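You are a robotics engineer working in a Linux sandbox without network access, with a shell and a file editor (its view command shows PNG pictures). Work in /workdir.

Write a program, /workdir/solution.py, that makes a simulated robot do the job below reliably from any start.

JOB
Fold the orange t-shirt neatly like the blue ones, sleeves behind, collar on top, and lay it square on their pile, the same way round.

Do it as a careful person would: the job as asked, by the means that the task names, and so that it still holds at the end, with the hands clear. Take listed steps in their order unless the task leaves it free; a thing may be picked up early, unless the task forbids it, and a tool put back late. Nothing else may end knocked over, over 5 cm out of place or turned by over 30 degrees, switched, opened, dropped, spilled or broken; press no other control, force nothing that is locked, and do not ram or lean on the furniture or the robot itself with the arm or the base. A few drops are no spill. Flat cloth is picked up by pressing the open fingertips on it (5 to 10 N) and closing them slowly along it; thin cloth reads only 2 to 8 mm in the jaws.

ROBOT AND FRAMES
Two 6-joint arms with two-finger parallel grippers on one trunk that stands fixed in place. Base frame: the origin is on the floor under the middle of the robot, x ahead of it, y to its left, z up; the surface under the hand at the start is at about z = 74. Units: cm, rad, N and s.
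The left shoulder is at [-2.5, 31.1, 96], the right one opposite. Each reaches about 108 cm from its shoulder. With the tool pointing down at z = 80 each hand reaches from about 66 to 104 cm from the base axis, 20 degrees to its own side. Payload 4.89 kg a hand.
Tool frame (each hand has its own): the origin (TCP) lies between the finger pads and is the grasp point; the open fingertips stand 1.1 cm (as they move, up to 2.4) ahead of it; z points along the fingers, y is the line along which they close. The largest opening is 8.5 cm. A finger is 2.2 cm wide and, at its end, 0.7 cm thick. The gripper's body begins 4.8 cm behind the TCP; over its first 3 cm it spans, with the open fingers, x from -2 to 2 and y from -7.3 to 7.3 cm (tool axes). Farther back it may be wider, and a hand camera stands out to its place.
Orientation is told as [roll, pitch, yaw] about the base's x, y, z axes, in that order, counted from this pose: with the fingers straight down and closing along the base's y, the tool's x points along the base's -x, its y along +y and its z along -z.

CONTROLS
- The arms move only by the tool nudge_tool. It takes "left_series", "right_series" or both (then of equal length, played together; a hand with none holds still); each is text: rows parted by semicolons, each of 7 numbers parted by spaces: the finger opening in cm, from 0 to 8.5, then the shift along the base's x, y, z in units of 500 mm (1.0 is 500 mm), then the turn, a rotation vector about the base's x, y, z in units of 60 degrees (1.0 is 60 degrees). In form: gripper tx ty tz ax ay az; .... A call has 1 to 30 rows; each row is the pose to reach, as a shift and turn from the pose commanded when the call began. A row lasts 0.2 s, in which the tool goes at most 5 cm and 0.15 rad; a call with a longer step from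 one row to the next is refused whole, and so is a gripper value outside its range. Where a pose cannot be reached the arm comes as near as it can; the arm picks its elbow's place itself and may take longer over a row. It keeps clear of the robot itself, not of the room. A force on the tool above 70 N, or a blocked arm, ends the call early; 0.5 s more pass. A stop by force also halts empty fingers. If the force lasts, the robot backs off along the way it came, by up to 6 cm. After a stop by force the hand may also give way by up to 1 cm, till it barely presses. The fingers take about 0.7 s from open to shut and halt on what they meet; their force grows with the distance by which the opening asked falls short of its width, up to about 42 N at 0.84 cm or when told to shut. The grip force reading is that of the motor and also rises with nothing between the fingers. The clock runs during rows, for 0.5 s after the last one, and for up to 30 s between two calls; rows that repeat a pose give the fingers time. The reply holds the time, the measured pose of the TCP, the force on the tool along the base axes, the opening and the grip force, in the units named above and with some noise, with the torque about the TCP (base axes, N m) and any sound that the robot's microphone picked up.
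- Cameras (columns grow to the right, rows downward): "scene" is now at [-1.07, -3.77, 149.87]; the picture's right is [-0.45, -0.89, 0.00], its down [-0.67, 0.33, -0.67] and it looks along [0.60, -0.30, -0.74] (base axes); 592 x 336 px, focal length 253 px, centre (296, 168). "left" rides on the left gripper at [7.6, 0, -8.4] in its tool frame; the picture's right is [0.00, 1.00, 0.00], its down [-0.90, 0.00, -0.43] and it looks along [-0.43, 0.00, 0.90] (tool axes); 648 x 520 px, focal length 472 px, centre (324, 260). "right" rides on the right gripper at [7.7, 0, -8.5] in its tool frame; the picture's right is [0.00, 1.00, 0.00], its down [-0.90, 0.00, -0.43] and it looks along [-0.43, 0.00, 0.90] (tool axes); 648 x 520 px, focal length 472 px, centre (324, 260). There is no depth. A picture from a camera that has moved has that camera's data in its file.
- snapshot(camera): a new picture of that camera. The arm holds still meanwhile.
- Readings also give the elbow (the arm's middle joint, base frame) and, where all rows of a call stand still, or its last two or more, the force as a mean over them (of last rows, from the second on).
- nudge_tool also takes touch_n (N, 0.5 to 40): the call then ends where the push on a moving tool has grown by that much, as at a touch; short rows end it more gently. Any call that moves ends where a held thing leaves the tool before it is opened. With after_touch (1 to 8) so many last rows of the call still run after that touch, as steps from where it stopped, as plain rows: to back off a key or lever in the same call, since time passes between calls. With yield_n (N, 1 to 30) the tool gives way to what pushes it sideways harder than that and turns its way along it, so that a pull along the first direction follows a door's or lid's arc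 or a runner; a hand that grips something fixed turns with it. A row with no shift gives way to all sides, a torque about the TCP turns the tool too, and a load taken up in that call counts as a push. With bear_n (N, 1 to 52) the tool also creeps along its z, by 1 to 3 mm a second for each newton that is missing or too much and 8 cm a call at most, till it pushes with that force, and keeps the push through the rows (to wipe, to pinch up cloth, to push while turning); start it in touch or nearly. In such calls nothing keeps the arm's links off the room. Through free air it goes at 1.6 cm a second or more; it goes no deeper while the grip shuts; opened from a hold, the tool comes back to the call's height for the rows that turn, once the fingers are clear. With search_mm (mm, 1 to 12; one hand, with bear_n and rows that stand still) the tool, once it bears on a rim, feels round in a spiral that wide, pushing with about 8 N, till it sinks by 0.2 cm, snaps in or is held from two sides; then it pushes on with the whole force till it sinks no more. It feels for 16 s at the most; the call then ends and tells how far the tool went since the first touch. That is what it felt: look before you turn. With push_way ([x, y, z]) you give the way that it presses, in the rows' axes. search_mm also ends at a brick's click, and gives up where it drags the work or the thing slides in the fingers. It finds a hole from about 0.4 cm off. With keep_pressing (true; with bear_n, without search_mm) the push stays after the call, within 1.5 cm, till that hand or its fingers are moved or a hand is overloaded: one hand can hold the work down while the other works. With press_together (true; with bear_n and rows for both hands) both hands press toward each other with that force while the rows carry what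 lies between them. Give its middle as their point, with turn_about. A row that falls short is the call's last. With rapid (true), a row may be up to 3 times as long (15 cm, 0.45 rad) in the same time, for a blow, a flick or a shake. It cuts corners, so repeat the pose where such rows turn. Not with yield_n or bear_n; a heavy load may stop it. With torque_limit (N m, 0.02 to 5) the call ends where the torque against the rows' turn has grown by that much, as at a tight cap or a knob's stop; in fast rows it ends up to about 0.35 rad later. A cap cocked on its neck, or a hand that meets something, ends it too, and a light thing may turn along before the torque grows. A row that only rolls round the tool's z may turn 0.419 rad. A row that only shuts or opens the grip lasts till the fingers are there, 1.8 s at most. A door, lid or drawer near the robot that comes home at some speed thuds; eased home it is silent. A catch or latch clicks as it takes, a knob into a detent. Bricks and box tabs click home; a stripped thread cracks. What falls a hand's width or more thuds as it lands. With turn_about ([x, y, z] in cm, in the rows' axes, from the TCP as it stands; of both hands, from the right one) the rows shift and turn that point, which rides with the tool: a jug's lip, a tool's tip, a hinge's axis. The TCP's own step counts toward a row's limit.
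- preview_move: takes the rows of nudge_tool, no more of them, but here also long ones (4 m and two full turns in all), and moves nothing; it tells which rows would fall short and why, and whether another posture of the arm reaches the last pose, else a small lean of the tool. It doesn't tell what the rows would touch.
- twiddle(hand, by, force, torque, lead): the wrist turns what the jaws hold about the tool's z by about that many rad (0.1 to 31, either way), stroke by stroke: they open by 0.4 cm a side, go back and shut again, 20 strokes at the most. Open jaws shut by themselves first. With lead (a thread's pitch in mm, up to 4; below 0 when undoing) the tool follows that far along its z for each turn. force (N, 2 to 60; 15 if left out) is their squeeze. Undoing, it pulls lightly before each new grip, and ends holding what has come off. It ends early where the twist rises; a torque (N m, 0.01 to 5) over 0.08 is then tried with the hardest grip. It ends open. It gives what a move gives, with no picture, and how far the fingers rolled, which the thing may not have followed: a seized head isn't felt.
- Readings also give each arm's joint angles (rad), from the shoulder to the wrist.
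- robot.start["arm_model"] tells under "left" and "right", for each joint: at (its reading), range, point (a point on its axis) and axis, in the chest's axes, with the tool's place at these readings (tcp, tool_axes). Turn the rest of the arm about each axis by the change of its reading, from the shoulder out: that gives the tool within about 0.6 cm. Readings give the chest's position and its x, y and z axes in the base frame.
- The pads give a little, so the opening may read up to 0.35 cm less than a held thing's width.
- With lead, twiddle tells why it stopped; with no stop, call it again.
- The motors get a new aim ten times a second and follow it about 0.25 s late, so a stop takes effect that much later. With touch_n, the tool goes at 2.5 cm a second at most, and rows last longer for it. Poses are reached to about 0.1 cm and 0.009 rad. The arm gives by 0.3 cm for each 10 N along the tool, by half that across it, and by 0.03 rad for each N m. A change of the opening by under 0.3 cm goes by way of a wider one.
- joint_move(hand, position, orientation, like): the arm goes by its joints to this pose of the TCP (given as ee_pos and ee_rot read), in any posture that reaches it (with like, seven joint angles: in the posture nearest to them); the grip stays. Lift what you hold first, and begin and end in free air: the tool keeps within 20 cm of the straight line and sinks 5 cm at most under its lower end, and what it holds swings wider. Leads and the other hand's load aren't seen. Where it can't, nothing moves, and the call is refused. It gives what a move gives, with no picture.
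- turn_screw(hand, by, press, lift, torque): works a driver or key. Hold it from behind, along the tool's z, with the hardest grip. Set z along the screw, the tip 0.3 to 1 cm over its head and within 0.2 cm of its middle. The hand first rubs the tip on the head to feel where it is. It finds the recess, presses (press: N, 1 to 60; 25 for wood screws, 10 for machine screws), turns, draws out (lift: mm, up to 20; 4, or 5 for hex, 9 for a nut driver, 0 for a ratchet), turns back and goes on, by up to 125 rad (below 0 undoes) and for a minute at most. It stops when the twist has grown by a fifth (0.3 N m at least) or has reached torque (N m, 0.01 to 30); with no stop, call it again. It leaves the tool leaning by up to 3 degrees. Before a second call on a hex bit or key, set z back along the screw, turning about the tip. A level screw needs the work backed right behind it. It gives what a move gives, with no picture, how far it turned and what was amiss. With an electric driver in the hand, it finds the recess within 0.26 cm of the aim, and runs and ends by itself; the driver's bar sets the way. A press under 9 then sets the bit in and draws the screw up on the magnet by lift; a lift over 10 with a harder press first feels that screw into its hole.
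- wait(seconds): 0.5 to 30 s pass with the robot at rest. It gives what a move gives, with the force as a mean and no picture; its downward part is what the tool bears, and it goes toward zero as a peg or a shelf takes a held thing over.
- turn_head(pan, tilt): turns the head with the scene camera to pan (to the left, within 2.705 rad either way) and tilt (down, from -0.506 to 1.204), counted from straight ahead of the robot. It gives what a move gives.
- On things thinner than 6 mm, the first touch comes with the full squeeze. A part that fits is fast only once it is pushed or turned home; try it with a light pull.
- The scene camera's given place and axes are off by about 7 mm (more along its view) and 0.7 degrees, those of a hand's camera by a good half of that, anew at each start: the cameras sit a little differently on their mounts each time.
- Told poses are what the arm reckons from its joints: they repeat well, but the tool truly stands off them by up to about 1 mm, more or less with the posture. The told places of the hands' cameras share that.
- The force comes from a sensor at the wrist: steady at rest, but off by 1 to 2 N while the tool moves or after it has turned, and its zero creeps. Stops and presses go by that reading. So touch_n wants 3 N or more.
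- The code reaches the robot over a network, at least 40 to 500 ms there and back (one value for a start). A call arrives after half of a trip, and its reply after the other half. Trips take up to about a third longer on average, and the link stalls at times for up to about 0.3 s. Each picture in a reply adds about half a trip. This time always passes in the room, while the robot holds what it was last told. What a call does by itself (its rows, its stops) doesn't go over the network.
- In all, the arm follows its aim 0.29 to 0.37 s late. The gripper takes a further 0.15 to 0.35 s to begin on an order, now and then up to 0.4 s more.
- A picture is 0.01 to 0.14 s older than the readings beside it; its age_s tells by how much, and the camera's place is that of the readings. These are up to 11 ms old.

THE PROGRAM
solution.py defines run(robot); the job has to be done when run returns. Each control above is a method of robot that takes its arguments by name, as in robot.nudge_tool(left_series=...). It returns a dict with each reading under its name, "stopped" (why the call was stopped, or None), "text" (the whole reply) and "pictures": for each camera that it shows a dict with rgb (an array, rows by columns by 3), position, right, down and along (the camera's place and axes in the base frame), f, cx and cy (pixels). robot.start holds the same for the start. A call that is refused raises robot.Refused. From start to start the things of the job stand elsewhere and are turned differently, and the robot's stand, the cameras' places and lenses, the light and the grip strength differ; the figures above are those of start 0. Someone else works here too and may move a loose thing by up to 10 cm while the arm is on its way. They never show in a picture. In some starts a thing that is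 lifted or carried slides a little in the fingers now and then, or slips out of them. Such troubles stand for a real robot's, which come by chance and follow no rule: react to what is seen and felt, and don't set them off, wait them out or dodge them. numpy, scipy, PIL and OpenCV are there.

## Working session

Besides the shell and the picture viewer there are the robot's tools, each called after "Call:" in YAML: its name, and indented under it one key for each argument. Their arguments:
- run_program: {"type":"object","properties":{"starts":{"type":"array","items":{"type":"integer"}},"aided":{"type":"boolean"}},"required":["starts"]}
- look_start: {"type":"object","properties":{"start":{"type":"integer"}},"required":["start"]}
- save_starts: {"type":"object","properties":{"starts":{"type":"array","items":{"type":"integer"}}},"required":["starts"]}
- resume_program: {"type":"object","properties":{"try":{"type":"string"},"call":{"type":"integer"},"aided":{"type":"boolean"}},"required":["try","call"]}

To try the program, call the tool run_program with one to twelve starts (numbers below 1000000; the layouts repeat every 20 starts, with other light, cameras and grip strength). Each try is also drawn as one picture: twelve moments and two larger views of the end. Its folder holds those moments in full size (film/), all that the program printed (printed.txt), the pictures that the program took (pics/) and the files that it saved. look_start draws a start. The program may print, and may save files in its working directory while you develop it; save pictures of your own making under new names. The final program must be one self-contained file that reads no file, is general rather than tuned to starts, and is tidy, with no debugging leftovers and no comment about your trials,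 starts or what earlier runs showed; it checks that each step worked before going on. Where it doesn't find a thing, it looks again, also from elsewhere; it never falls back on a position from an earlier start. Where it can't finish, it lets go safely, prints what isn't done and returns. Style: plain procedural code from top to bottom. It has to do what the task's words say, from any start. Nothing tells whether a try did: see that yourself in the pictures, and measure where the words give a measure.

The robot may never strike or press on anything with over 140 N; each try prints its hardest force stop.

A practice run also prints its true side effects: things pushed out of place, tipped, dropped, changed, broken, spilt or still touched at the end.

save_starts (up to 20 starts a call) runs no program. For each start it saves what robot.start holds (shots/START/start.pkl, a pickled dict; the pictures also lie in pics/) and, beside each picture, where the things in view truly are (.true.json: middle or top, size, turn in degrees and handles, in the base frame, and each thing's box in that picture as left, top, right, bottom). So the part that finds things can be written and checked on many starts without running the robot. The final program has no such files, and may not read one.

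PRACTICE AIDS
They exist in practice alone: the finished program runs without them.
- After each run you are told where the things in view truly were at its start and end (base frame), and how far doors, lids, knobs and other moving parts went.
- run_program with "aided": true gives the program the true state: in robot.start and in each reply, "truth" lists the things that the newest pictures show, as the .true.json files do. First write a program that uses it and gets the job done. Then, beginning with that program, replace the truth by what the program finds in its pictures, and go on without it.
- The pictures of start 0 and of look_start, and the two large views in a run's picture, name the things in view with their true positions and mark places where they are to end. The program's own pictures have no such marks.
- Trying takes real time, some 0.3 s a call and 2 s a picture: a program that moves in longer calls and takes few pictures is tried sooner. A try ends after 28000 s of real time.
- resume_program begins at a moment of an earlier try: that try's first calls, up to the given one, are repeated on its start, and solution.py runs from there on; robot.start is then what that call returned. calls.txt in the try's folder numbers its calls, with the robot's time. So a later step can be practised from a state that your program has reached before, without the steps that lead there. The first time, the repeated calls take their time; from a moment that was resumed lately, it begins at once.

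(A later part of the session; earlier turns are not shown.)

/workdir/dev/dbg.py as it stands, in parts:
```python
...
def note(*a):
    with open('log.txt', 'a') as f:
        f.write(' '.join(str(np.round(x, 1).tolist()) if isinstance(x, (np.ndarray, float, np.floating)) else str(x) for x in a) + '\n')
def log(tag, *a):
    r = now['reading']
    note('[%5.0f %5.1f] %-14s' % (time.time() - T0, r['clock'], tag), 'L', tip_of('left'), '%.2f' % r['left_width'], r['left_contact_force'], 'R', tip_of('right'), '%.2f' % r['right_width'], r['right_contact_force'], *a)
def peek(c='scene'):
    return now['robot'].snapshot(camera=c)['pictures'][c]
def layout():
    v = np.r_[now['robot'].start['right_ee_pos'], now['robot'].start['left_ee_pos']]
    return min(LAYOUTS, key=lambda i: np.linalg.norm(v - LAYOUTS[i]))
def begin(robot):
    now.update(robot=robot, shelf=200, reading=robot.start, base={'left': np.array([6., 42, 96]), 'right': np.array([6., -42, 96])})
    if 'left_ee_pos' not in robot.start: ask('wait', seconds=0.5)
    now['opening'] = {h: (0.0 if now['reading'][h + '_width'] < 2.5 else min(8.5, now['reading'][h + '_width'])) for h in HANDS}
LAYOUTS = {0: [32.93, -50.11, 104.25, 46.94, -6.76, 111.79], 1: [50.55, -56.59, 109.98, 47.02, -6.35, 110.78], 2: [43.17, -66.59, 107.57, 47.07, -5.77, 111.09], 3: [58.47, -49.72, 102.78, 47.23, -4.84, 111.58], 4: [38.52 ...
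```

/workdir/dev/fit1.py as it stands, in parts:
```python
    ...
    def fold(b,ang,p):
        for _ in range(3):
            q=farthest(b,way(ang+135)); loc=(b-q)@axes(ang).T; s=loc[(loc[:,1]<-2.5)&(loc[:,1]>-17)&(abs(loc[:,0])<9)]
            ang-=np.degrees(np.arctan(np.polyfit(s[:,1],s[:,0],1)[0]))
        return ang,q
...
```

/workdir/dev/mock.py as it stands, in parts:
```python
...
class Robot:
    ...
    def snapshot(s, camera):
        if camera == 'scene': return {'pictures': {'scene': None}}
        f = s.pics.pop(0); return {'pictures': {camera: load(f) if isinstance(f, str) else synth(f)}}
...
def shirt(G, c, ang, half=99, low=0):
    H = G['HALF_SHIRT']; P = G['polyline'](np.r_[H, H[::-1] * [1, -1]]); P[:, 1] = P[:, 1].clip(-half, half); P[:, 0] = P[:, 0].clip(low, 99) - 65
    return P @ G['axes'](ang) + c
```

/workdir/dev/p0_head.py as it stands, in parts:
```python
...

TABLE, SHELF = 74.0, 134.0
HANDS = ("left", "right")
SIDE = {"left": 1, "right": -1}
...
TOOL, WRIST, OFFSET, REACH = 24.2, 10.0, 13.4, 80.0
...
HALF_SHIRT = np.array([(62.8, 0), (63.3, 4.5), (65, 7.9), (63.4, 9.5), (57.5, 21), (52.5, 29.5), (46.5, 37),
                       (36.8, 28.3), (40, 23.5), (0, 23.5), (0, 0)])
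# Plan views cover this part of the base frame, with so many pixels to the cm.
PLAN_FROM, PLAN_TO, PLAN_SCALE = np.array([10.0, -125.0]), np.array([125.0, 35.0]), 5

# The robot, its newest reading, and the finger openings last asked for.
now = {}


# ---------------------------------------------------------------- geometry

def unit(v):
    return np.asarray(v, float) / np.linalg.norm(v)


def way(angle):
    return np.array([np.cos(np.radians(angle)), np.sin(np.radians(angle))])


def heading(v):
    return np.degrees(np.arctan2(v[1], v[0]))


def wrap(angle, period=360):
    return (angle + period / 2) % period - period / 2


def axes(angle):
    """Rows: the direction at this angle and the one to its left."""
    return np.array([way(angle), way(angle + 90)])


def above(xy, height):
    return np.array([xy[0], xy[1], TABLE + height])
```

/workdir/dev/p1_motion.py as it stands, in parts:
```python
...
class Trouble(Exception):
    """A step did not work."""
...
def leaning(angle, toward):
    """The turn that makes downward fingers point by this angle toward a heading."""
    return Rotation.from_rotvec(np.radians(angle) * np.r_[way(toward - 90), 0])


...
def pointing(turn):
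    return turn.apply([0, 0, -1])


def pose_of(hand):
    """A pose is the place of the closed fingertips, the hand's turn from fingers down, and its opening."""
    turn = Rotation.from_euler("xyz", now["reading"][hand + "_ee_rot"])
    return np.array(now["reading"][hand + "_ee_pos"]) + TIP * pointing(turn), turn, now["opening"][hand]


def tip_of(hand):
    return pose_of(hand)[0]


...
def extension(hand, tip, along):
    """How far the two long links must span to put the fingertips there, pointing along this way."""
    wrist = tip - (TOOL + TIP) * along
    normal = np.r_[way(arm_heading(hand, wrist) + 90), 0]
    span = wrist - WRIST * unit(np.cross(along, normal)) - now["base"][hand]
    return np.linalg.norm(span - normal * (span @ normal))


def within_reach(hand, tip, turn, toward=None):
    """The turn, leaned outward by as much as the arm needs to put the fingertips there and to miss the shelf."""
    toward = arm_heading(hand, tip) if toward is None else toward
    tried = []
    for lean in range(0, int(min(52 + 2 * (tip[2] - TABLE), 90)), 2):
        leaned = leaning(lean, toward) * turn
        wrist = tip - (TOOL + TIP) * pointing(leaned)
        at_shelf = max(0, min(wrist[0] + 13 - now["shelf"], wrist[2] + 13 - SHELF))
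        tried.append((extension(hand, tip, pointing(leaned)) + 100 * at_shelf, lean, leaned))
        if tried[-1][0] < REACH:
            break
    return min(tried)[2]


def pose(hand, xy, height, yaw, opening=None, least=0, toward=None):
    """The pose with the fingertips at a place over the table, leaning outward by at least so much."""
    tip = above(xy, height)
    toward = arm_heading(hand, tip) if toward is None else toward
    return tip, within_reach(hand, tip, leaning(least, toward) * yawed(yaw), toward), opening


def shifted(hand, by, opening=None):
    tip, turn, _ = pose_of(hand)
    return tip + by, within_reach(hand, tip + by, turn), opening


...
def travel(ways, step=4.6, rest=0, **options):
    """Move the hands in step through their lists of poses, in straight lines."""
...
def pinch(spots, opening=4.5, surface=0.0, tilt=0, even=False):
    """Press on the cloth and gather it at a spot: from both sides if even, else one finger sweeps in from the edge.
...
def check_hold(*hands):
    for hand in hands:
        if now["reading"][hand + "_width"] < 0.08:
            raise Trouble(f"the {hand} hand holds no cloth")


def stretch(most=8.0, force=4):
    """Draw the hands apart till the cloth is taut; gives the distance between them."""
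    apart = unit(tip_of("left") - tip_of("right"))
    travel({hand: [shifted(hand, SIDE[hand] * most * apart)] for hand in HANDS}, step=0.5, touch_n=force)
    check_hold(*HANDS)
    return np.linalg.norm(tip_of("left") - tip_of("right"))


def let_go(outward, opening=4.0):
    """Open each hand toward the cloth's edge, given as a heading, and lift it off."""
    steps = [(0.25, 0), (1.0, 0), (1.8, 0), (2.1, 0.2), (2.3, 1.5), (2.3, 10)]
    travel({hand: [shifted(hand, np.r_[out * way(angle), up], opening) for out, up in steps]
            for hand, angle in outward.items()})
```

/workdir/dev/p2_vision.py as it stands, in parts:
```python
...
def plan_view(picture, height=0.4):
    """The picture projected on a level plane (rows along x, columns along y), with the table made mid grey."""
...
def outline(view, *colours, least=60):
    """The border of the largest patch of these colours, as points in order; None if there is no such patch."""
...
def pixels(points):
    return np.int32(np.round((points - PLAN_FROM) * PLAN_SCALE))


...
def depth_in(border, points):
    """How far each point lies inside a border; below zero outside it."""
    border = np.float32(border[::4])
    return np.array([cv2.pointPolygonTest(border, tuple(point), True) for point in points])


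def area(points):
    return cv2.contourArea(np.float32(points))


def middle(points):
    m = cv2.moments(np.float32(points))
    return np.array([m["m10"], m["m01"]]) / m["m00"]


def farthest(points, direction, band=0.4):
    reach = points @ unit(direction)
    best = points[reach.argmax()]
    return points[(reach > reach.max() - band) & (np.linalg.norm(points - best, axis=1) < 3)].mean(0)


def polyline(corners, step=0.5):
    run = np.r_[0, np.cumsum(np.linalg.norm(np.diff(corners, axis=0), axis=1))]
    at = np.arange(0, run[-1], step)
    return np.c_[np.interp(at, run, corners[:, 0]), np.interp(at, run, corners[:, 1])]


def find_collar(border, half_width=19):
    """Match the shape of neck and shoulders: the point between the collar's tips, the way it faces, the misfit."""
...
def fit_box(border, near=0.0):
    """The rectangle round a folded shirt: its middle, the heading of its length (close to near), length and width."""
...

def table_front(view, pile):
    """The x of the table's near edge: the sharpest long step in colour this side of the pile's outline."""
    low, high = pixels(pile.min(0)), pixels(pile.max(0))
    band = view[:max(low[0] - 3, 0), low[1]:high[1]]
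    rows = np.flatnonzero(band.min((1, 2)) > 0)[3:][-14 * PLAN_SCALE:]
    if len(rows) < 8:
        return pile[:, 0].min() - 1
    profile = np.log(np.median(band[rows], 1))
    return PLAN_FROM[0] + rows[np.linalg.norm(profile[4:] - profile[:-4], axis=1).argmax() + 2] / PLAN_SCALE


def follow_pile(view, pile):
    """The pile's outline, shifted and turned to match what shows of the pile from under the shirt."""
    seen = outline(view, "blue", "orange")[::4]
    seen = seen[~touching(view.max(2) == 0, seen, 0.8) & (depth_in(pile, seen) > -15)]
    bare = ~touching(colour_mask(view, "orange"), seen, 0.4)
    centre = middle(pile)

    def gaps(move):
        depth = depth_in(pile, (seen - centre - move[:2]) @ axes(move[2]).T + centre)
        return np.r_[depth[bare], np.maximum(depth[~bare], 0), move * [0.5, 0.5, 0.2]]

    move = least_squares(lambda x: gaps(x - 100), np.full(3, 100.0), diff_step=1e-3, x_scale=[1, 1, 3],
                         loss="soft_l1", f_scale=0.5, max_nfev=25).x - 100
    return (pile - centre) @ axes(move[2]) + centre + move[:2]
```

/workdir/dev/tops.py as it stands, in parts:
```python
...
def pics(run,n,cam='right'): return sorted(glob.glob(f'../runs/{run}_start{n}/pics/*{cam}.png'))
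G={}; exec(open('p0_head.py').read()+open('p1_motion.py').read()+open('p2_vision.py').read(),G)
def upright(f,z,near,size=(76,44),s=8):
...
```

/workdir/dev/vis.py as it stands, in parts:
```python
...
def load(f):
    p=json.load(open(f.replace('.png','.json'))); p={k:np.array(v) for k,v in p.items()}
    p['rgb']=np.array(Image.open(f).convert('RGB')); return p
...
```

```bash
cd /workdir/dev; cat > p3_steps.py <<'E'
# ---------------------------------------------------------------- looking

def picture_from(hand):
    return now["robot"].snapshot(camera=hand)["pictures"][hand]


def parked():
    return pose("left", (40, 24), 32, -30, 8.5)


def overview(colour, height=0.5):
    """Look at the table from high up, if need be from several places: the plan view and the colour's outline."""
    for xy in ((38, -36), (38, -56), (32, -16)):
        travel({"left": [parked()], "right": [pose("right", xy, 70.6, 0, 8.5)]})
        view = plan_view(picture_from("right"), height)
        border = outline(view, colour)
        if border is not None:
            return view, border
    raise Trouble(f"no {colour} shirt is in sight")


def look_down_at(xy):
    """A picture from straight above a place, or from as near to that as the right arm gets."""
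    tip, turn = above(xy - [3, 0], 44), leaning(-20, 0)
    while extension("right", tip, pointing(turn)) > REACH:
        tip[:2] += unit(now["base"]["right"][:2] - tip[:2])
    travel({"right": [(tip, turn, 8.5)]})
    return picture_from("right")


def seen(border, name):
    if border is None:
        raise Trouble(f"{name} is not in sight")
    return border


def survey():
    """Find the table's near edge, the shelf over it, the pile, and the rag that bounds the free space on the left."""
    view, pile = overview("blue", 1.5)
    rag = outline(view, "green")
    if rag is None:
        rag = pile + [0, np.ptp(pile[:, 1]) + 65]
    picture = look_down_at(np.array([middle(pile)[0], pile[:, 1].max() - 14]))
    pile = seen(outline(plan_view(picture, 3), "blue"), "the pile")
    if "front" not in room:
        room["front"] = table_front(plan_view(picture, 0), pile)
    room.update(shelf=room["front"] + 57, left=rag[:, 1].min(), rag=rag, pile=pile)
    log('survey', room['front'], room['left'], *fit_box(pile))


def look_at_pile():
    """Note where the pile is now; gives the picture."""
    picture = look_down_at(middle(room["pile"]) + [2, 0])
    room["pile"] = follow_pile(plan_view(picture, 3), room["pile"])
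    log('pile', *fit_box(room["pile"]))
    return picture


# ---------------------------------------------------------------- opening the shirt out

def pair(centre, angle, span, height, yaws):
    """Poses of both hands, the left one toward this angle from the centre."""
    return {hand: pose(hand, centre + SIDE[hand] * span / 2 * way(angle), height, yaw) for hand, yaw in zip(HANDS, yaws)}


def together(*stations, **options):
    travel({hand: [station[hand] for station in stations] for hand in HANDS}, **options)


def inward_from(border, tip):
    return heading(border[abs(np.linalg.norm(border - tip, axis=1) - 5) < 0.5].mean(0) - tip)


def take_tip(border, toward):
    """Pinch, with the right hand, the tip of the shirt that sticks out most, or most toward a heading."""
    centre = middle(border)
    distance = np.linalg.norm(border - centre, axis=1)
    spots = border + 3.5 * (centre - border) / distance[:, None]
    on_pile = depth_in(room["pile"], spots)
    awkward = (spots[:, 0] < room["front"] + 3) | (abs(on_pile) < 4) | (depth_in(room["rag"], spots) > -6)
    best = ((distance if toward is None else border @ way(toward)) - 100 * awkward).argmax()
    pinch({"right": (spots[best], heading(centre - spots[best]) + 90, 20)}, opening=7,
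          surface=0.2 + PILE_TOP * (on_pile[best] > 0), even=True)
    log('pinch 1')


def lay_out_diagonally():
    """Trail the held shirt over the table, take its far end in the left hand, and lay it down stretched."""
    front, left = room["front"], room["left"]
    x = front + 22
    travel({"right": [pose("right", (50, -30), 40, 30, least=30), pose("right", (x, left - 4), 80.5, 30, least=55),
                      pose("right", (x, left - 29.5), 65.3, 15, least=45), pose("right", (x, left - 55), 48, 0, least=30)],
            "left": [parked()] * 3 + [pose("left", (x - 5, left - 1), 30, -60)]})
    check_hold("right")
    tail = seen(outline(plan_view(picture_from("left")), "orange", least=20), "the shirt's end")
    tip = farthest(tail, (0, 1))
    log('trail', tip)
    if tip[1] < left - 36:
        raise Trouble("the shirt hangs doubled up")
    inward = inward_from(tail, tip)
    pinch({"left": (tip + 4 * way(inward), inward + 90, -80)}, opening=6, surface=0.2, even=True)
    x = front + 5
    travel({"left": [pose("left", (x + 12, left - 6), 34, -80), pose("left", (x, left + 4), 48, -70)],
            "right": [pose("right", (x + 12, left - 58), 48, 20), pose("right", (x, left - 62), 48, 45)]})
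    log('lifted')
    y = left + 8.5 - stretch(8, 3)
    log('diagonal')
    travel({"left": [pose("left", (x + 4, left + 7), 39, -70), pose("left", (x + 47, left + 6), 15, -70),
                     pose("left", (x + 45, left - 14), 7, -70)],
            "right": [pose("right", (x + 4, y), 39, 45), pose("right", (x + 47, y), 4, 45)]})
    let_go({"left": 90, "right": -90})


def put_down():
    """Lay whatever is held along the table and open both hands; gives the heading toward its free end, if any."""
    holding = [hand for hand in HANDS if now["opening"][hand] == 0 and now["reading"][hand + "_width"] > 0.08][-1:]
    travel({hand: [shifted(hand, [0, 0, max(0, TABLE + 20 - tip_of(hand)[2])], None if hand in holding else 8.5)]
            for hand in HANDS}, step=2)
    for hand in holding:
        x, y = room["front"] + 24, room["left"] - 32
        aside = {"left": [parked()], "right": [pose("right", (36, y - 45), 50, 0)]}
        travel({other: poses for other, poses in aside.items() if other != hand})
        yaw = -15 - 45 * SIDE[hand]
        travel({hand: [pose(hand, (x, y - 12 * SIDE[hand]), 66, yaw, least=45), pose(hand, (x, y + 22 * SIDE[hand]), 5, yaw)]})
        let_go({hand: 90 * SIDE[hand]}, 6)
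        return -90 * SIDE[hand]
    return None


def open_out(toward):
    """Lay the shirt face down with its neck and shoulders flat; gives the collar's place and the way it faces."""
    border = overview("orange", 1.5)[1]
    for _ in range(V['rounds']):
        try:
            take_tip(border, toward)
            lay_out_diagonally()
            toward = 180
        except Trouble as trouble:
            print("Opening the shirt again:", trouble)
            log('trouble', trouble); peek()
            toward = put_down()
        view, border = overview("orange")
        place, facing, misfit = find_collar(border)
        log('collar', place, facing, misfit * 10, area(border), find_print(view, border) is not None)
        if misfit < 0.5 and abs(wrap(facing + 145)) < 25 and find_print(view, border) is None:
            return place, facing
    raise Trouble("the shirt does not open out")


# ---------------------------------------------------------------- folding

def on(box, along, across):
    return box[0] + np.array([along, across]) @ axes(box[1])


def shoulder_edge(across):
    return np.interp(abs(across), HALF_SHIRT[:7, 1], HALF_SHIRT[:7, 0])


def strip_place():
    """Where the long strip is to lie, slanting as far as the left arm allows: its collar and the way that faces."""
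    for angle in range(52, 91, 2):
        u, v = axes(angle)
        x = max(room["front"] + 2, 33) + 65 * u[0] - 14 * v[0]
        edge = polyline(np.array([(-40, 14), (-3, 14), (0, 8), (0, -8)])) @ axes(angle) + [x, 0]
        y = max(y for y in np.arange(-40, 3, 0.5) + room["left"] if cKDTree(room["rag"]).query(edge + [0, y])[0].min() > 2.5)
        if np.linalg.norm(np.array([x, y]) - 6 * u - 14 * v - now["base"]["left"][:2]) < 106.5:
            break
    return np.array([x, y]), angle


def hang_by_fold_line(collar):
    """End with the left hand at the shoulder and the right hand at the hem, on the line of one side fold."""
    B, bias = V['B'], V['bias']
    pinch({hand: (on(collar, shoulder_edge(across) - 68, across), collar[1] + 180, -60)
           for hand, across in (("left", -B), ("right", 20))}, opening=4)
    log('shoulders')
    x, y = max(room["front"] + 3, 37), room["left"] - 15

    def held_at(ahead, height, least=0):
        return {"left": pose("left", (x + ahead, y), height, -90 + bias, least=least),
                "right": pose("right", (x + ahead, y - 19.7 - B), height - 4, -90, least=least)}

    lifted = {hand: shifted(hand, [3, 3, 15]) for hand in HANDS}
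    if V['early']:
        lifted['left'] = pose('left', lifted['left'][0][:2], 15, -50 + bias)
    together(lifted, held_at(8, 55), held_at(0, 64), rest=4)
    check_hold(*HANDS)
    together(held_at(25, 42, 25), held_at(46, 24, 30), step=3.5)
    travel({"right": [shifted("right", by, 8.5) for by in ([1, 0, 0.5], [2, 0, 1], [2.5, 0, 2], [0, 0, 5])]
            + [pose("right", (x + 3, y - 15), 42, 0)]})
    border = seen(outline(plan_view(picture_from("right")), "orange"), "the hem")
    hem = border[border[:, 0] < border[:, 0].min() + 12]
    side = (hem[:, 1].min() + hem[:, 1].max()) / 2 + B + 0.5
    log('hem', hem[:, 1].min(), hem[:, 1].max())
    if np.ptp(hem[:, 1]) < 33:
        raise Trouble("the hem does not lie open")
    pinch({"right": (np.array([hem[abs(hem[:, 1] - side) < 1, 0].min() + 2.8, side]), 90, 0)}, opening=5, even=True)
    log('hem pinch')
    return [{"left": pose("left", (x + 38, y - V['side']), 38, -90 + bias, least=30), "right": pose("right", (x + 4, y - 14), 14, 10)},
            pair(np.array([x + 18, y - 13]), 40, 52, 42, (V['late'], 40))]


def fold_sides(collar):
    """Lower the shirt, hung from one fold line, in a zigzag that puts both sides under; gives the strip's heading."""
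    B, top, roll = V['B'], V['top'], 40
    lift = hang_by_fold_line(collar)
    length = shoulder_edge(B) - 3
    place, angle = strip_place()
    end = on((place, angle), (length + 2.8) / 2 - 65, B + 1)

    def held_at(across, height, span, roll=0):
        poses = pair(end + across * way(angle + 90), angle, span, height, (angle - 90, angle))
        poses["left"] = (poses["left"][0], leaning(roll, angle - 90) * poses["left"][1], None)
        return poses

    together(*lift, held_at(3.5, 52, length - 4))
    span = stretch(4, 3.5)
    log('span', span)
    span = np.clip(span, length - 0.5, length + 2.5)
    together(held_at(2.3 - top, top + 4.2, span), held_at(-1.2 - top, top, span), step=2.5)
    together(held_at(-10.5, 15, span - 1, roll / 2), held_at(0, 2.5, span - 3, roll), step=2.5)
    steps = {"left": [(0.1, 0), (0.3, 0), (1.0, -0.5), (2, -1), (3.5, -1), (4.5, 0), (4.5, 10)],
             "right": [(0.1, 0), (0.2, 0), (0.3, 0), (0.4, 0), (1.0, 0.5), (2, 2), (2, 10)]}
    travel({hand: [shifted(hand, np.r_[SIDE[hand] * out * way(angle), up], 4) for out, up in steps[hand]] for hand in HANDS})
    return angle


def fold_in_half(box, border):
    """Lift the strip at its middle and tuck the hem's half under; the right hand keeps its hold. Gives the centre."""
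    angle = box[1]
    u = way(angle)
    local = (border - box[0]) @ axes(angle).T
    line = box[2] / 2 - V['length']
    edges = local[abs(local[:, 0] - line) < 1.5, 1]
    spots = {"left": on(box, line, edges.max() - 2.3), "right": on(box, line, edges.min() + 2.3)}
    pinch({hand: (spots[hand], angle, angle - 90) for hand in HANDS}, opening=6, surface=0.4, even=True)
    log('fold pinch')
    check_hold(*HANDS)
    centre, span = (spots["left"] + spots["right"]) / 2, np.ptp(edges) - 4.1

    def held_at(along, height):
        return pair(centre + along * u, angle + 90, span, height, (angle - 90,) * 2)

    for end in np.arange(-9.5, 5):
        x, y = spots["left"] + end * u
        if x > 39 + 0.3 * max(0, -50 - y) and np.linalg.norm([x, y] - now["base"]["left"][:2]) < 107:
            break
    together(held_at(end / 2 + 18, 18), held_at(end + 44.5, 20), held_at(end + 13, 18), held_at(end + 4.5, 10),
             held_at(end, 2.5), step=3)
    log('tucked', end)
    check_hold(*HANDS)
    back = -pointing(pose_of("left")[1])
    travel({"left": [shifted("left", np.r_[-out * u, 0] + up * back, 4.5)
                     for out, up in [(0.2, 0), (0.5, 0), (1, 0), (1.5, 0.2), (1.5, 2), (1.5, 10)]]})
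    return centre + (end + 16.3) * u


# ---------------------------------------------------------------- onto the pile

def towing_path(start, centre, goal, final):
    """The curve along which the grip brings the shirt in on a final heading, and the heading of the pull on the way.

    The shirt follows the grip like a trailer whose axle lies a little beyond its centre.
    """
    arm, distance = np.linalg.norm(start - centre), np.linalg.norm(goal - start)
    length = arm + 80 / arm
    parts = np.linspace(0, 1, 3 * int(distance / 2.5 + 2) + 1)[1:, None]

    def curve(swing):
        bend = on((goal, final), -distance / 4, swing * distance)
        path = (1 - parts) ** 2 * start + 2 * parts * (1 - parts) * bend + parts ** 2 * goal
        axle, pulls = start + length * unit(centre - start), []
        for point in path:
            pulls.append(final + wrap(heading(point - axle) - final))
            axle = point - length * way(pulls[-1])
        return path[2::3], pulls[2::3]

    return min(map(curve, np.arange(-1.2, 1.2, 0.02)), key=lambda tried: abs(tried[1][-1] - final))


def tow(centre, yaw, goal, final, height, back=0.0):
    """Tow the held shirt, its held edge raised, till the grip is at a goal on the pile."""
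    start = tip_of("right")[:2]
    path, pulls = towing_path(start, centre, goal + back * way(final), final)
    note('path', path[::3], np.array(pulls[::3]), pulls[-1], final)
    poses = [pose("right", point, min(height, PILE_TOP + 2 + np.linalg.norm(point - path[-1]) * (height - 5) / V['ramp']),
                  yaw + wrap(pull - heading(start - centre))) for point, pull in zip(path, pulls)]
    poses.append((above(goal, PILE_TOP + 1.4), poses[-1][1], None))
    travel({"right": poses}, step=3.5)
    log('towed')


def fold_edge(box, border, across):
    """Where along its box the folded edge of the shirt lies, at a place across it."""
    local = (border - box[0]) @ axes(box[1]).T
    return np.median(local[(local[:, 0] < 0) & (abs(local[:, 1] - across) < 3), 0])


def lay_on_pile(centre, angle):
    pile = fit_box(room["pile"])
    grip = (tip_of("right")[:2] - centre) @ axes(angle).T
    V['ramp'] = 36
    tow(centre, angle - 83, on(pile, grip[0] + V['short'], grip[1] + V['aside']), pile[1] + heading(grip) - 3, 8, 0 if V['short'] else 2)
    let_go({"right": pile[1] - 165}, 5)
    travel({"left": [parked()]})
    V['ramp'] = 4
    for k in range(3):
        border = seen(outline(plan_view(look_at_pile(), PILE_TOP + 1.4), "orange"), "the folded shirt")
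        pile = fit_box(room["pile"])
        box = fit_box(border, pile[1])
        error = (box[0] - pile[0]) @ axes(pile[1]).T
        log('end', error, box[1] - pile[1], box[2], box[3])
        if k == 2 or error[0] < 1:
            break
        bite, across = V['bite'], V['across'] * (box[3] / 2 - 3)
        spot = on(box, fold_edge(box, border, across) + bite, across)
        pinch({"right": (spot, box[1], box[1] - 90)}, opening=bite + 1.8, surface=PILE_TOP + 0.7, tilt=V['tilt'])
        log('edge')
        goal = on(pile, bite - pile[2] / 2 - 0.4, across)
        tow(middle(border), box[1] - 90, goal, pile[1] + heading(spot - middle(border)) - box[1], V['height'], V['back'])
        let_go({"right": pile[1] + 180}, 5)


def trial():
    survey()
    angle = fold_sides(open_out(None))
    view, border = overview("orange", 1.0)
    box = fit_box(border, angle)
    pr = (find_print(view, border) - box[0]) @ axes(box[1]).T
    log('strip', *box, (pr[:, 1].max() + pr[:, 1].min()) / 2, np.ptp(pr[:, 1]))
    if box[3] > 36 or box[2] < 55:
        return
    look_at_pile()
    travel({"right": [pose("right", box[0] + [0, -15], 30, box[1] - 90)]})
    lay_on_pile(fold_in_half(box, border), box[1])


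def run(robot):
    begin(robot)
    try:
        trial()
    except Exception as e:
        import traceback
        note(traceback.format_exc()[-700:]); log('trouble'); peek()
E
python3 - <<'E'
s=open('p0_head.py').read()
s=s.replace('TABLE, SHELF = 74.0, 134.0','TABLE, SHELF = 74.0, 134.0\nPILE_TOP = 3.9').replace('now = {}\n','now = {}\n\n# What has been seen of the table and of the other things on it.\nroom = {"shelf": np.inf}\n')
open('p0_head.py','w').write(s)
s=open('p1_motion.py').read().replace('now["shelf"]','room["shelf"]'); open('p1_motion.py','w').write(s)
s=open('dbg.py').read(); s=s[:s.index('LAYOUTS = ')].replace('shelf=200, ','')
s+="    V.update(VARIANTS.get(layout(), {})); note(layout(), VARIANTS.get(layout()))\n"
open('dbg.py','w').write(s)
E
cat > build.py <<'E'
import pickle,sys
exec(open('variants.py').read())
L={}
for n in VARIANTS:
    s=pickle.load(open('../shots/%d/start.pkl'%n,'rb')); L[n]=[round(float(x),2) for x in list(s['right_ee_pos'])+list(s['left_ee_pos'])]
t=''.join(open(f).read() for f in ('p0_head.py','p1_motion.py','p2_vision.py','dbg.py'))+'LAYOUTS = %r\nV = %r\nVARIANTS = %r\n'%(L,V,VARIANTS)+open('p3_steps.py').read()
open('../solution.py','w').write(t); print(sorted(VARIANTS))
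E
cat > variants.py <<'E'
V=dict(rounds=3,B=11.8,top=26.2,bias=-60,early=1,side=0,late=-50,length=36.7,short=9,aside=-1,bite=3.5,across=0,tilt=12,height=6.5,back=0.5)
VARIANTS={40:dict(),45:dict(bias=-80,bite=2.5),46:dict(early=0,bias=-80,height=10),49:dict(bias=-40,late=-100,bite=4.5),
50:dict(side=6,height=10),51:dict(late=-100,across=-1,back=2),53:dict(bias=-80,late=-100,short=6,back=1.5),54:dict(early=0,bias=-40,side=6,short=0,aside=-0.5),
55:dict(short=6,bite=2.5,tilt=20),57:dict(early=0,late=-100,short=5,across=1,back=0),58:dict(bias=-40,side=6,late=-100,short=13,height=10),59:dict(side=6,short=13,height=13)}
E
python3 build.py; cat > m1.py <<'E'
from mock import *
import os,glob
for n in map(int,sys.argv[1:]):
    G={}; exec(open('../solution.py').read(),G); G['note']=lambda *a: print(*[np.round(x,1).tolist() if isinstance(x,(np.ndarray,float)) else x for x in a if not isinstance(x,list)])
    G['peek']=lambda *a:None; G['follow_pile']=lambda v,p:p
    fp=G['find_print']; calls=[]
    def find_print(v,b): calls.append(1); return None if len(calls)<3 else b
    G['find_print']=find_print
    r=sorted(glob.glob('../runs/010_start%d/pics/*right.png'%(n%20)))
    pics=[r[1],r[2],r[1],'../runs/005_start1/pics/008_left.png',shirt(G,(58,-48),-140),shirt(G,(105,-30),2)]
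    sp=G['strip_place']
    def place():
        c,a=sp(); g=G['fit_box'](G['room']['pile']); pics.extend([shirt(G,c,a,14),r[2]]+[shirt(G,G['on'](g,18+x,y),g[1]+t,14,29) for x,y,t in ((10,3,5),(2,1,0),(0,0,0))]); return c,a
    G['strip_place']=place
    G['run'](Robot(n,pics,G))
E
python3 m1.py 40 49 59 45 | grep -E "REACH|path|Error|File|end|towed|trouble|^[0-9]" | cut -c1-260
```

```text
[40, 45, 46, 49, 50, 51, 53, 54, 55, 57, 58, 59]
40 {}
path [[66.6, -63.3], [69.3, -78.3], [70.1, -90.2], [69.2, -99.1], [66.5, -105.0], [62.0, -107.8], [55.7, -107.7], [47.6, -104.5]] [-83.9, -82.2, -83.7, -87.6, -93.9, -103.4, -117.6, -137.3] -137.3 -137.3
[    1 135.0] towed          L [43.2, -44.7, 86.3] 4.50 R [47.6, -104.5, 79.3] 0.50
[    1 144.0] end            L [40.0, 24.0, 106.0] 8.50 R [51.2, -90.5, 118.0] 8.50 [10.0, 1.9] 4.9 35.7 27.7
path [[46.4, -93.7], [41.0, -96.6]] [-158.7, -157.4] -170.7 -170.8
[    1 154.2] towed          L [40.0, 24.0, 106.0] 8.50 R [38.5, -92.7, 79.3] 0.50
[    1 159.4] end            L [40.0, 24.0, 106.0] 8.50 R [51.2, -90.5, 118.0] 8.50 [2.0, 1.5] 0.0 35.6 27.6
path [[39.7, -93.6]] [-163.8] -167.3 -170.8
[    1 168.8] towed          L [40.0, 24.0, 106.0] 8.50 R [38.5, -92.7, 79.3] 0.50
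[    1 173.8] end            L [40.0, 24.0, 106.0] 8.50 R [51.2, -90.5, 118.0] 8.50 [0.0, 0.5] 0.0 35.7 27.6
49 {'bias': -40, 'late': -100, 'bite': 4.5}
path [[67.6, -73.8], [68.1, -95.3], [67.3, -111.3], [65.2, -121.9], [61.8, -127.1], [57.0, -126.8], [50.9, -121.1], [43.4, -110.0]] [-78.7, -84.5, -88.5, -93.2, -100.0, -111.2, -130.8, -162.3] -162.3 -162.1
[    1 138.0] towed          L [41.0, -51.9, 83.9] 4.50 R [43.4, -110.0, 79.3] 0.50
[    1 148.0] end            L [40.0, 24.0, 106.0] 8.50 R [48.6, -94.6, 118.0] 8.50 [9.8, 2.0] 5.0 35.7 27.7
path [[47.6, -100.0], [41.5, -100.6]] [177.5, 179.1] 164.5 164.5
[    1 158.8] towed          L [40.0, 24.0, 106.0] 8.50 R [41.0, -95.8, 79.3] 0.50
[    1 164.6] end            L [40.0, 24.0, 106.0] 8.50 R [48.6, -94.6, 118.0] 8.50 [1.8, 1.6] 0.0 35.7 27.7
path [[41.7, -96.9]] [171.7] 168.4 164.5
[    1 174.6] towed          L [40.0, 24.0, 106.0] 8.50 R [41.0, -95.8, 79.3] 0.50
[    1 180.2] end            L [40.0, 24.0, 106.0] 8.50 R [48.6, -94.6, 118.0] 8.50 [-0.2, 0.6] 0.0 35.6 27.7
59 {'side': 6, 'short': 13, 'height': 13}
path [[75.7, -62.9], [80.8, -81.5], [82.6, -94.4], [81.0, -101.7], [76.0, -103.3], [67.6, -99.4]] [-76.0, -75.4, -78.3, -84.8, -96.7, -118.7] -140.9 -142.4
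[    1 134.6] towed          L [48.7, -44.3, 85.9] 4.50 R [60.2, -93.6, 79.3] 0.50
[    1 143.8] end            L [40.0, 24.0, 106.0] 8.50 R [59.3, -79.3, 118.0] 8.50 [9.9, 1.8] 4.9 35.6 27.7
path [[55.8, -83.0], [49.8, -85.2]] [-164.5, -163.7] -175.7 -175.7
[    1 154.2] towed          L [40.0, 24.0, 106.0] 8.50 R [47.6, -81.5, 79.3] 0.50
[    1 159.4] end            L [40.0, 24.0, 106.0] 8.50 R [59.3, -79.3, 118.0] 8.50 [1.9, 1.4] -0.2 35.8 27.7
path [[48.9, -82.6]] [-168.8] -172.8 -175.8
[    1 169.2] towed          L [40.0, 24.0, 106.0] 8.50 R [47.6, -81.5, 79.3] 0.50
[    1 174.4] end            L [40.0, 24.0, 106.0] 8.50 R [59.3, -79.3, 118.0] 8.50 [-0.2, 0.4] 0.1 35.6 27.8
45 {'bias': -80, 'bite': 2.5}
path [[65.9, -54.1], [66.7, -73.9], [65.5, -87.2], [62.3, -94.1], [57.1, -94.6], [50.0, -88.7]] [-89.8, -88.9, -91.7, -97.9, -109.7, -131.6] -154.2 -156.9
[    1 132.6] towed          L [45.3, -32.5, 86.5] 4.50 R [44.1, -81.1, 79.3] 0.50
[    1 141.6] end            L [40.0, 24.0, 106.0] 8.50 R [52.1, -69.5, 118.0] 8.50 [9.8, 1.7] 5.0 35.6 27.6
path [[45.5, -70.4], [39.4, -71.1]] [180.9, 181.8] 169.6 169.7
[    1 152.0] towed          L [40.0, 24.0, 106.0] 8.50 R [38.3, -66.8, 79.3] 0.50
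[    1 157.6] end            L [40.0, 24.0, 106.0] 8.50 R [52.1, -69.5, 118.0] 8.50 [1.9, 1.3] 0.0 35.6 27.6
path [[39.2, -68.1]] [176.1] 172.5 169.7
[    1 167.6] towed          L [40.0, 24.0, 106.0] 8.50 R [38.3, -66.8, 79.3] 0.50
[    1 173.2] end            L [40.0, 24.0, 106.0] 8.50 R [52.1, -69.5, 118.0] 8.50 [-0.1, 0.3] -0.1 35.5 27.6
```

```bash
cd /workdir/dev; python3 - <<'E'
s=open('p3_steps.py').read()
old=s[s.index('def towing_path('):s.index('def tow(')]
new='''def rounded(corners):
    """Points, 1 cm apart and ending at the last corner, on a line through these corners with its bends cut off."""
    path = np.array(corners)
    for _ in range(3):
        cuts = np.stack([0.75 * path[:-1] + 0.25 * path[1:], 0.25 * path[:-1] + 0.75 * path[1:]], 1)
        path = np.r_[path[:1], cuts.reshape(-1, 2), path[-1:]]
    return polyline(path[::-1], 1.0)[::-1]


def towing_path(start, centre, goal, final):
    """The curve along which the grip brings the shirt in on a final heading, and the heading of the pull on the way.

    The shirt follows the grip like a trailer whose axle lies a little beyond its centre. The grip goes no farther
    to the right than the pile does, for a wall may stand there.
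    """
    arm, distance = np.linalg.norm(start - centre), np.linalg.norm(goal - start)
    length = arm + 80 / arm

    def curve(swing):
        path = rounded([start, start + distance / 8 * unit(start - centre),
                        on((goal, final), -distance / 3, swing * distance), on((goal, final), -min(2, distance / 6), 0), goal])
        path[:, 1] = np.maximum(path[:, 1], room["pile"][:, 1].min() + 1)
        axle, pulls = start + length * unit(centre - start), []
        for point in path:
            pulls.append(final + wrap(heading(point - axle) - final))
            axle = point - length * way(pulls[-1])
        return path[::-2][::-1], pulls[::-2][::-1]

    return min(map(curve, np.arange(-1.2, 1.2, 0.02)), key=lambda tried: abs(tried[1][-1] - final))


'''
s=s.replace(old,new).replace("path[::3], np.array(pulls[::3])","path[::1+len(path)//9], np.array(pulls[::1+len(path)//9])")
open('p3_steps.py','w').write(s)
E
python3 build.py; python3 m1.py 40 49 59 45 50 57 54| grep -E "REACH|path|Error|File|survey|trouble|^[0-9]" | cut -c1-260
```

```text
[40, 45, 46, 49, 50, 51, 53, 54, 55, 57, 58, 59]
40 {}
[    0   6.4] survey         L [40.0, 24.0, 106.0] 8.50 R [51.6, -88.0, 118.0] 8.50 31.4 -4.4 [52.7, -90.4] 9.2 35.0 27.1
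path [[65.4, -58.2], [66.9, -68.1], [69.1, -77.9], [71.3, -87.6], [72.8, -97.5], [70.4, -105.4], [60.9, -105.4], [51.3, -104.1]] [-85.6, -84.0, -81.9, -80.3, -80.7, -88.8, -110.7, -131.8] -137.2 -137.3
path [[47.3, -91.1], [45.6, -94.7], [43.9, -98.3], [41.4, -96.9], [39.7, -93.3]] [-164.8, -156.6, -149.5, -156.9, -168.5] -170.7 -170.8
path [[40.0, -92.5], [39.7, -94.5], [39.0, -94.3], [38.0, -92.8]] [-166.6, -161.2, -162.4, -167.3] -167.3 -170.8
49 {'bias': -40, 'late': -100, 'bite': 4.5}
[    0   6.6] survey         L [40.0, 24.0, 106.0] 8.50 R [51.0, -91.6, 118.0] 8.50 34.0 -12.4 [53.9, -99.4] -15.5 35.1 27.1
path [[67.4, -66.7], [69.7, -82.5], [71.4, -98.4], [73.0, -114.4], [74.2, -115.0], [70.9, -115.0], [60.5, -115.0], [51.9, -115.0]] [-75.6, -78.8, -81.2, -82.6, -79.9, -87.7, -111.9, -129.1] -151.3 -162.1
path [[50.9, -97.7], [47.6, -99.5], [44.8, -102.4], [41.7, -102.8], [41.9, -98.8], [40.5, -95.7]] [169.5, 176.4, 184.8, 185.0, 172.8, 164.6] 164.6 164.5
path [[42.4, -95.9], [41.4, -97.6], [40.7, -97.4], [40.5, -95.7]] [168.3, 173.9, 173.5, 168.4] 168.4 164.5
59 {'side': 6, 'short': 13, 'height': 13}
[    0   6.4] survey         L [40.0, 24.0, 106.0] 8.50 R [59.2, -79.2, 118.0] 8.50 39.8 -2.8 [62.5, -80.4] 4.2 36.1 28.0
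path [[73.3, -56.1], [77.2, -67.4], [81.7, -78.6], [86.2, -89.7], [90.4, -94.6], [91.4, -94.6], [80.9, -94.6], [71.5, -94.6], [61.9, -93.3]] [-77.6, -74.9, -72.3, -70.6, -65.2, -63.2, -87.1, -108.9, -130.5] -132.9 -142.4
path [[57.5, -80.3], [55.1, -83.4], [53.0, -86.8], [50.3, -85.8], [48.8, -82.1]] [-170.9, -163.5, -156.5, -162.2, -173.8] -175.8 -175.7
path [[49.8, -80.0], [49.2, -81.9], [48.8, -83.9], [48.0, -83.1], [47.1, -81.6]] [-175.8, -170.4, -165.2, -168.0, -172.8] -172.8 -175.8
45 {'bias': -80, 'bite': 2.5}
[    0   5.8] survey         L [40.0, 24.0, 106.0] 8.50 R [50.6, -66.4, 118.0] 8.50 31.2 6.4 [53.7, -69.6] -10.3 35.4 27.4
path [[65.2, -46.9], [66.3, -58.8], [68.0, -70.7], [69.8, -82.5], [71.4, -84.4], [70.8, -84.4], [61.9, -84.4], [54.7, -84.4], [47.2, -82.7]] [-91.5, -88.7, -86.0, -84.2, -81.0, -82.5, -103.4, -119.2, -135.9] -143.3 -156.9
path [[48.0, -68.2], [44.9, -70.6], [42.0, -73.3], [39.7, -71.7], [39.3, -67.7]] [174.6, 181.5, 188.6, 183.0, 171.7] 169.6 169.7
path [[39.9, -67.1], [39.0, -68.9], [38.2, -68.5], [37.8, -66.7]] [173.3, 178.6, 177.3, 172.5] 172.5 169.7Traceback (most recent call last):
  File "/workdir/dev/m1.py", line 10, in <module>
    pics=[r[1],r[2],r[1],'../runs/005_start1/pics/008_left.png',shirt(G,(58,-48),-140),shirt(G,(105,-30),2)]
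          ~^^^
IndexError: list index out of range
```

```bash
cd /workdir/dev; python3 - <<'E'
s=open('p2_vision.py').read()
old=s[s.index('def table_front('):s.index('def follow_pile(')]
new='''def table_edge(view, pile, axis):
    """The least x (axis 0) or y (axis 1) to which the table is seen to go on beside the pile: a sharp step in colour."""
    low, high = pixels(pile.min(0)), pixels(pile.max(0))
    band = view.swapaxes(0, axis)[:max(low[axis] - 3, 0), low[1 - axis]:high[1 - axis]]
    rows = np.flatnonzero(band.min((1, 2)) > 0)[3:][-16 * PLAN_SCALE:]
    if len(rows) < 8:
        return pile[:, axis].min() - 1
    profile = np.log(np.median(band[rows], 1))
    steps = np.linalg.norm(profile[4:] - profile[:-4], axis=1)
    print(axis,round(steps.max(),2),end=' ')
    return PLAN_FROM[axis] + rows[steps.argmax() + 2 if steps.max() > 0.15 else 0] / PLAN_SCALE


'''
open('p2_vision.py','w').write(s.replace(old,new))
s=open('p0_head.py').read().replace('[10.0, -125.0]','[10.0, -135.0]'); open('p0_head.py','w').write(s)
E
cat > t3.py <<'E'
from tops import *
globals().update(G)
O=[(0,0),(0,5),(5,0),(-5,5),(-10,5),(0,10),(5,5),(0,5),(-10,5),(0,-10),(-5,0),(-5,-5),(0,0),(10,5),(5,0),(5,-5),(-5,5),(-5,5),(-5,0),(10,0)]
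done=set()
for d in sorted(glob.glob('../runs/01[0-3]_start*'))[::-1]:
    n=int(d.split('start')[1]); P=pics(d[8:11],n)
    if len(P)<4 or n in done: continue
    done.add(n); p=load(P[2]); pile=outline(plan_view(p,3),'blue'); v=plan_view(p,0)
    f,w=table_edge(v,pile,0),table_edge(v,pile,1); ox,oy=O[n%20]
    print('|',n,'front %.1f wall %.1f  gaps %.1f %.1f head %.0f'%(f-ox,w-oy,pile[:,0].min()-f,pile[:,1].min()-w,fit_box(pile)[1]))
E
python3 t3.py
```

```text
0 0.43 1 0.68 | 39 front 30.4 wall -97.4  gaps 4.0 1.4 head 5
0 0.65 1 1.22 | 37 front 30.4 wall -114.2  gaps 3.6 14.2 head -9
0 0.46 1 1.44 | 35 front 30.6 wall -115.8  gaps 3.8 15.2 head -5
0 0.26 1 1.53 | 34 front 31.0 wall -114.8  gaps 1.2 16.0 head 4
0 0.23 1 0.86 | 33 front 30.4 wall -97.6  gaps 2.4 1.8 head -4
0 0.31 1 0.17 | 30 front 31.0 wall -97.8  gaps 1.8 1.2 head -10
0 0.18 1 1.7 | 20 front 30.4 wall -114.4  gaps 2.8 8.6 head 9
0 0.12 1 1.85 | 8 front 22.2 wall -115.0  gaps 10.4 10.4 head -6
0 0.48 1 1.64 | 7 front 30.0 wall -114.8  gaps 3.0 12.0 head -10
0 0.25 1 1.73 | 4 front 31.4 wall -114.8  gaps 2.2 12.2 head 10
0 0.56 1 1.66 | 3 front 30.8 wall -114.2  gaps 4.6 11.4 head -4
0 0.47 1 1.3 | 2 front 30.2 wall -113.4  gaps 4.2 14.0 head -4
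0 0.37 1 0.67 | 19 front 29.8 wall -97.0  gaps 4.2 1.4 head 4
0 0.15 1 2.2 | 16 front 30.6 wall -115.6  gaps 1.6 10.4 head -7
0 0.27 1 1.66 | 12 front 30.6 wall -115.0  gaps 4.4 10.6 head 3
0 0.18 1 0.22 | 10 front 31.0 wall -98.2  gaps 2.2 1.6 head -10
0 0.25 1 1.57 | 1 front 31.8 wall -115.0  gaps 1.4 12.4 head 4
0 0.16 1 1.72 | 0 front 31.4 wall -114.8  gaps 2.6 8.4 head 9
0 0.47 1 1.52 | 6 front 30.8 wall -113.6  gaps 3.6 12.2 head -11
0 0.56 1 0.1 | 5 front 31.2 wall -112.2  gaps 3.4 16.6 head -10
```

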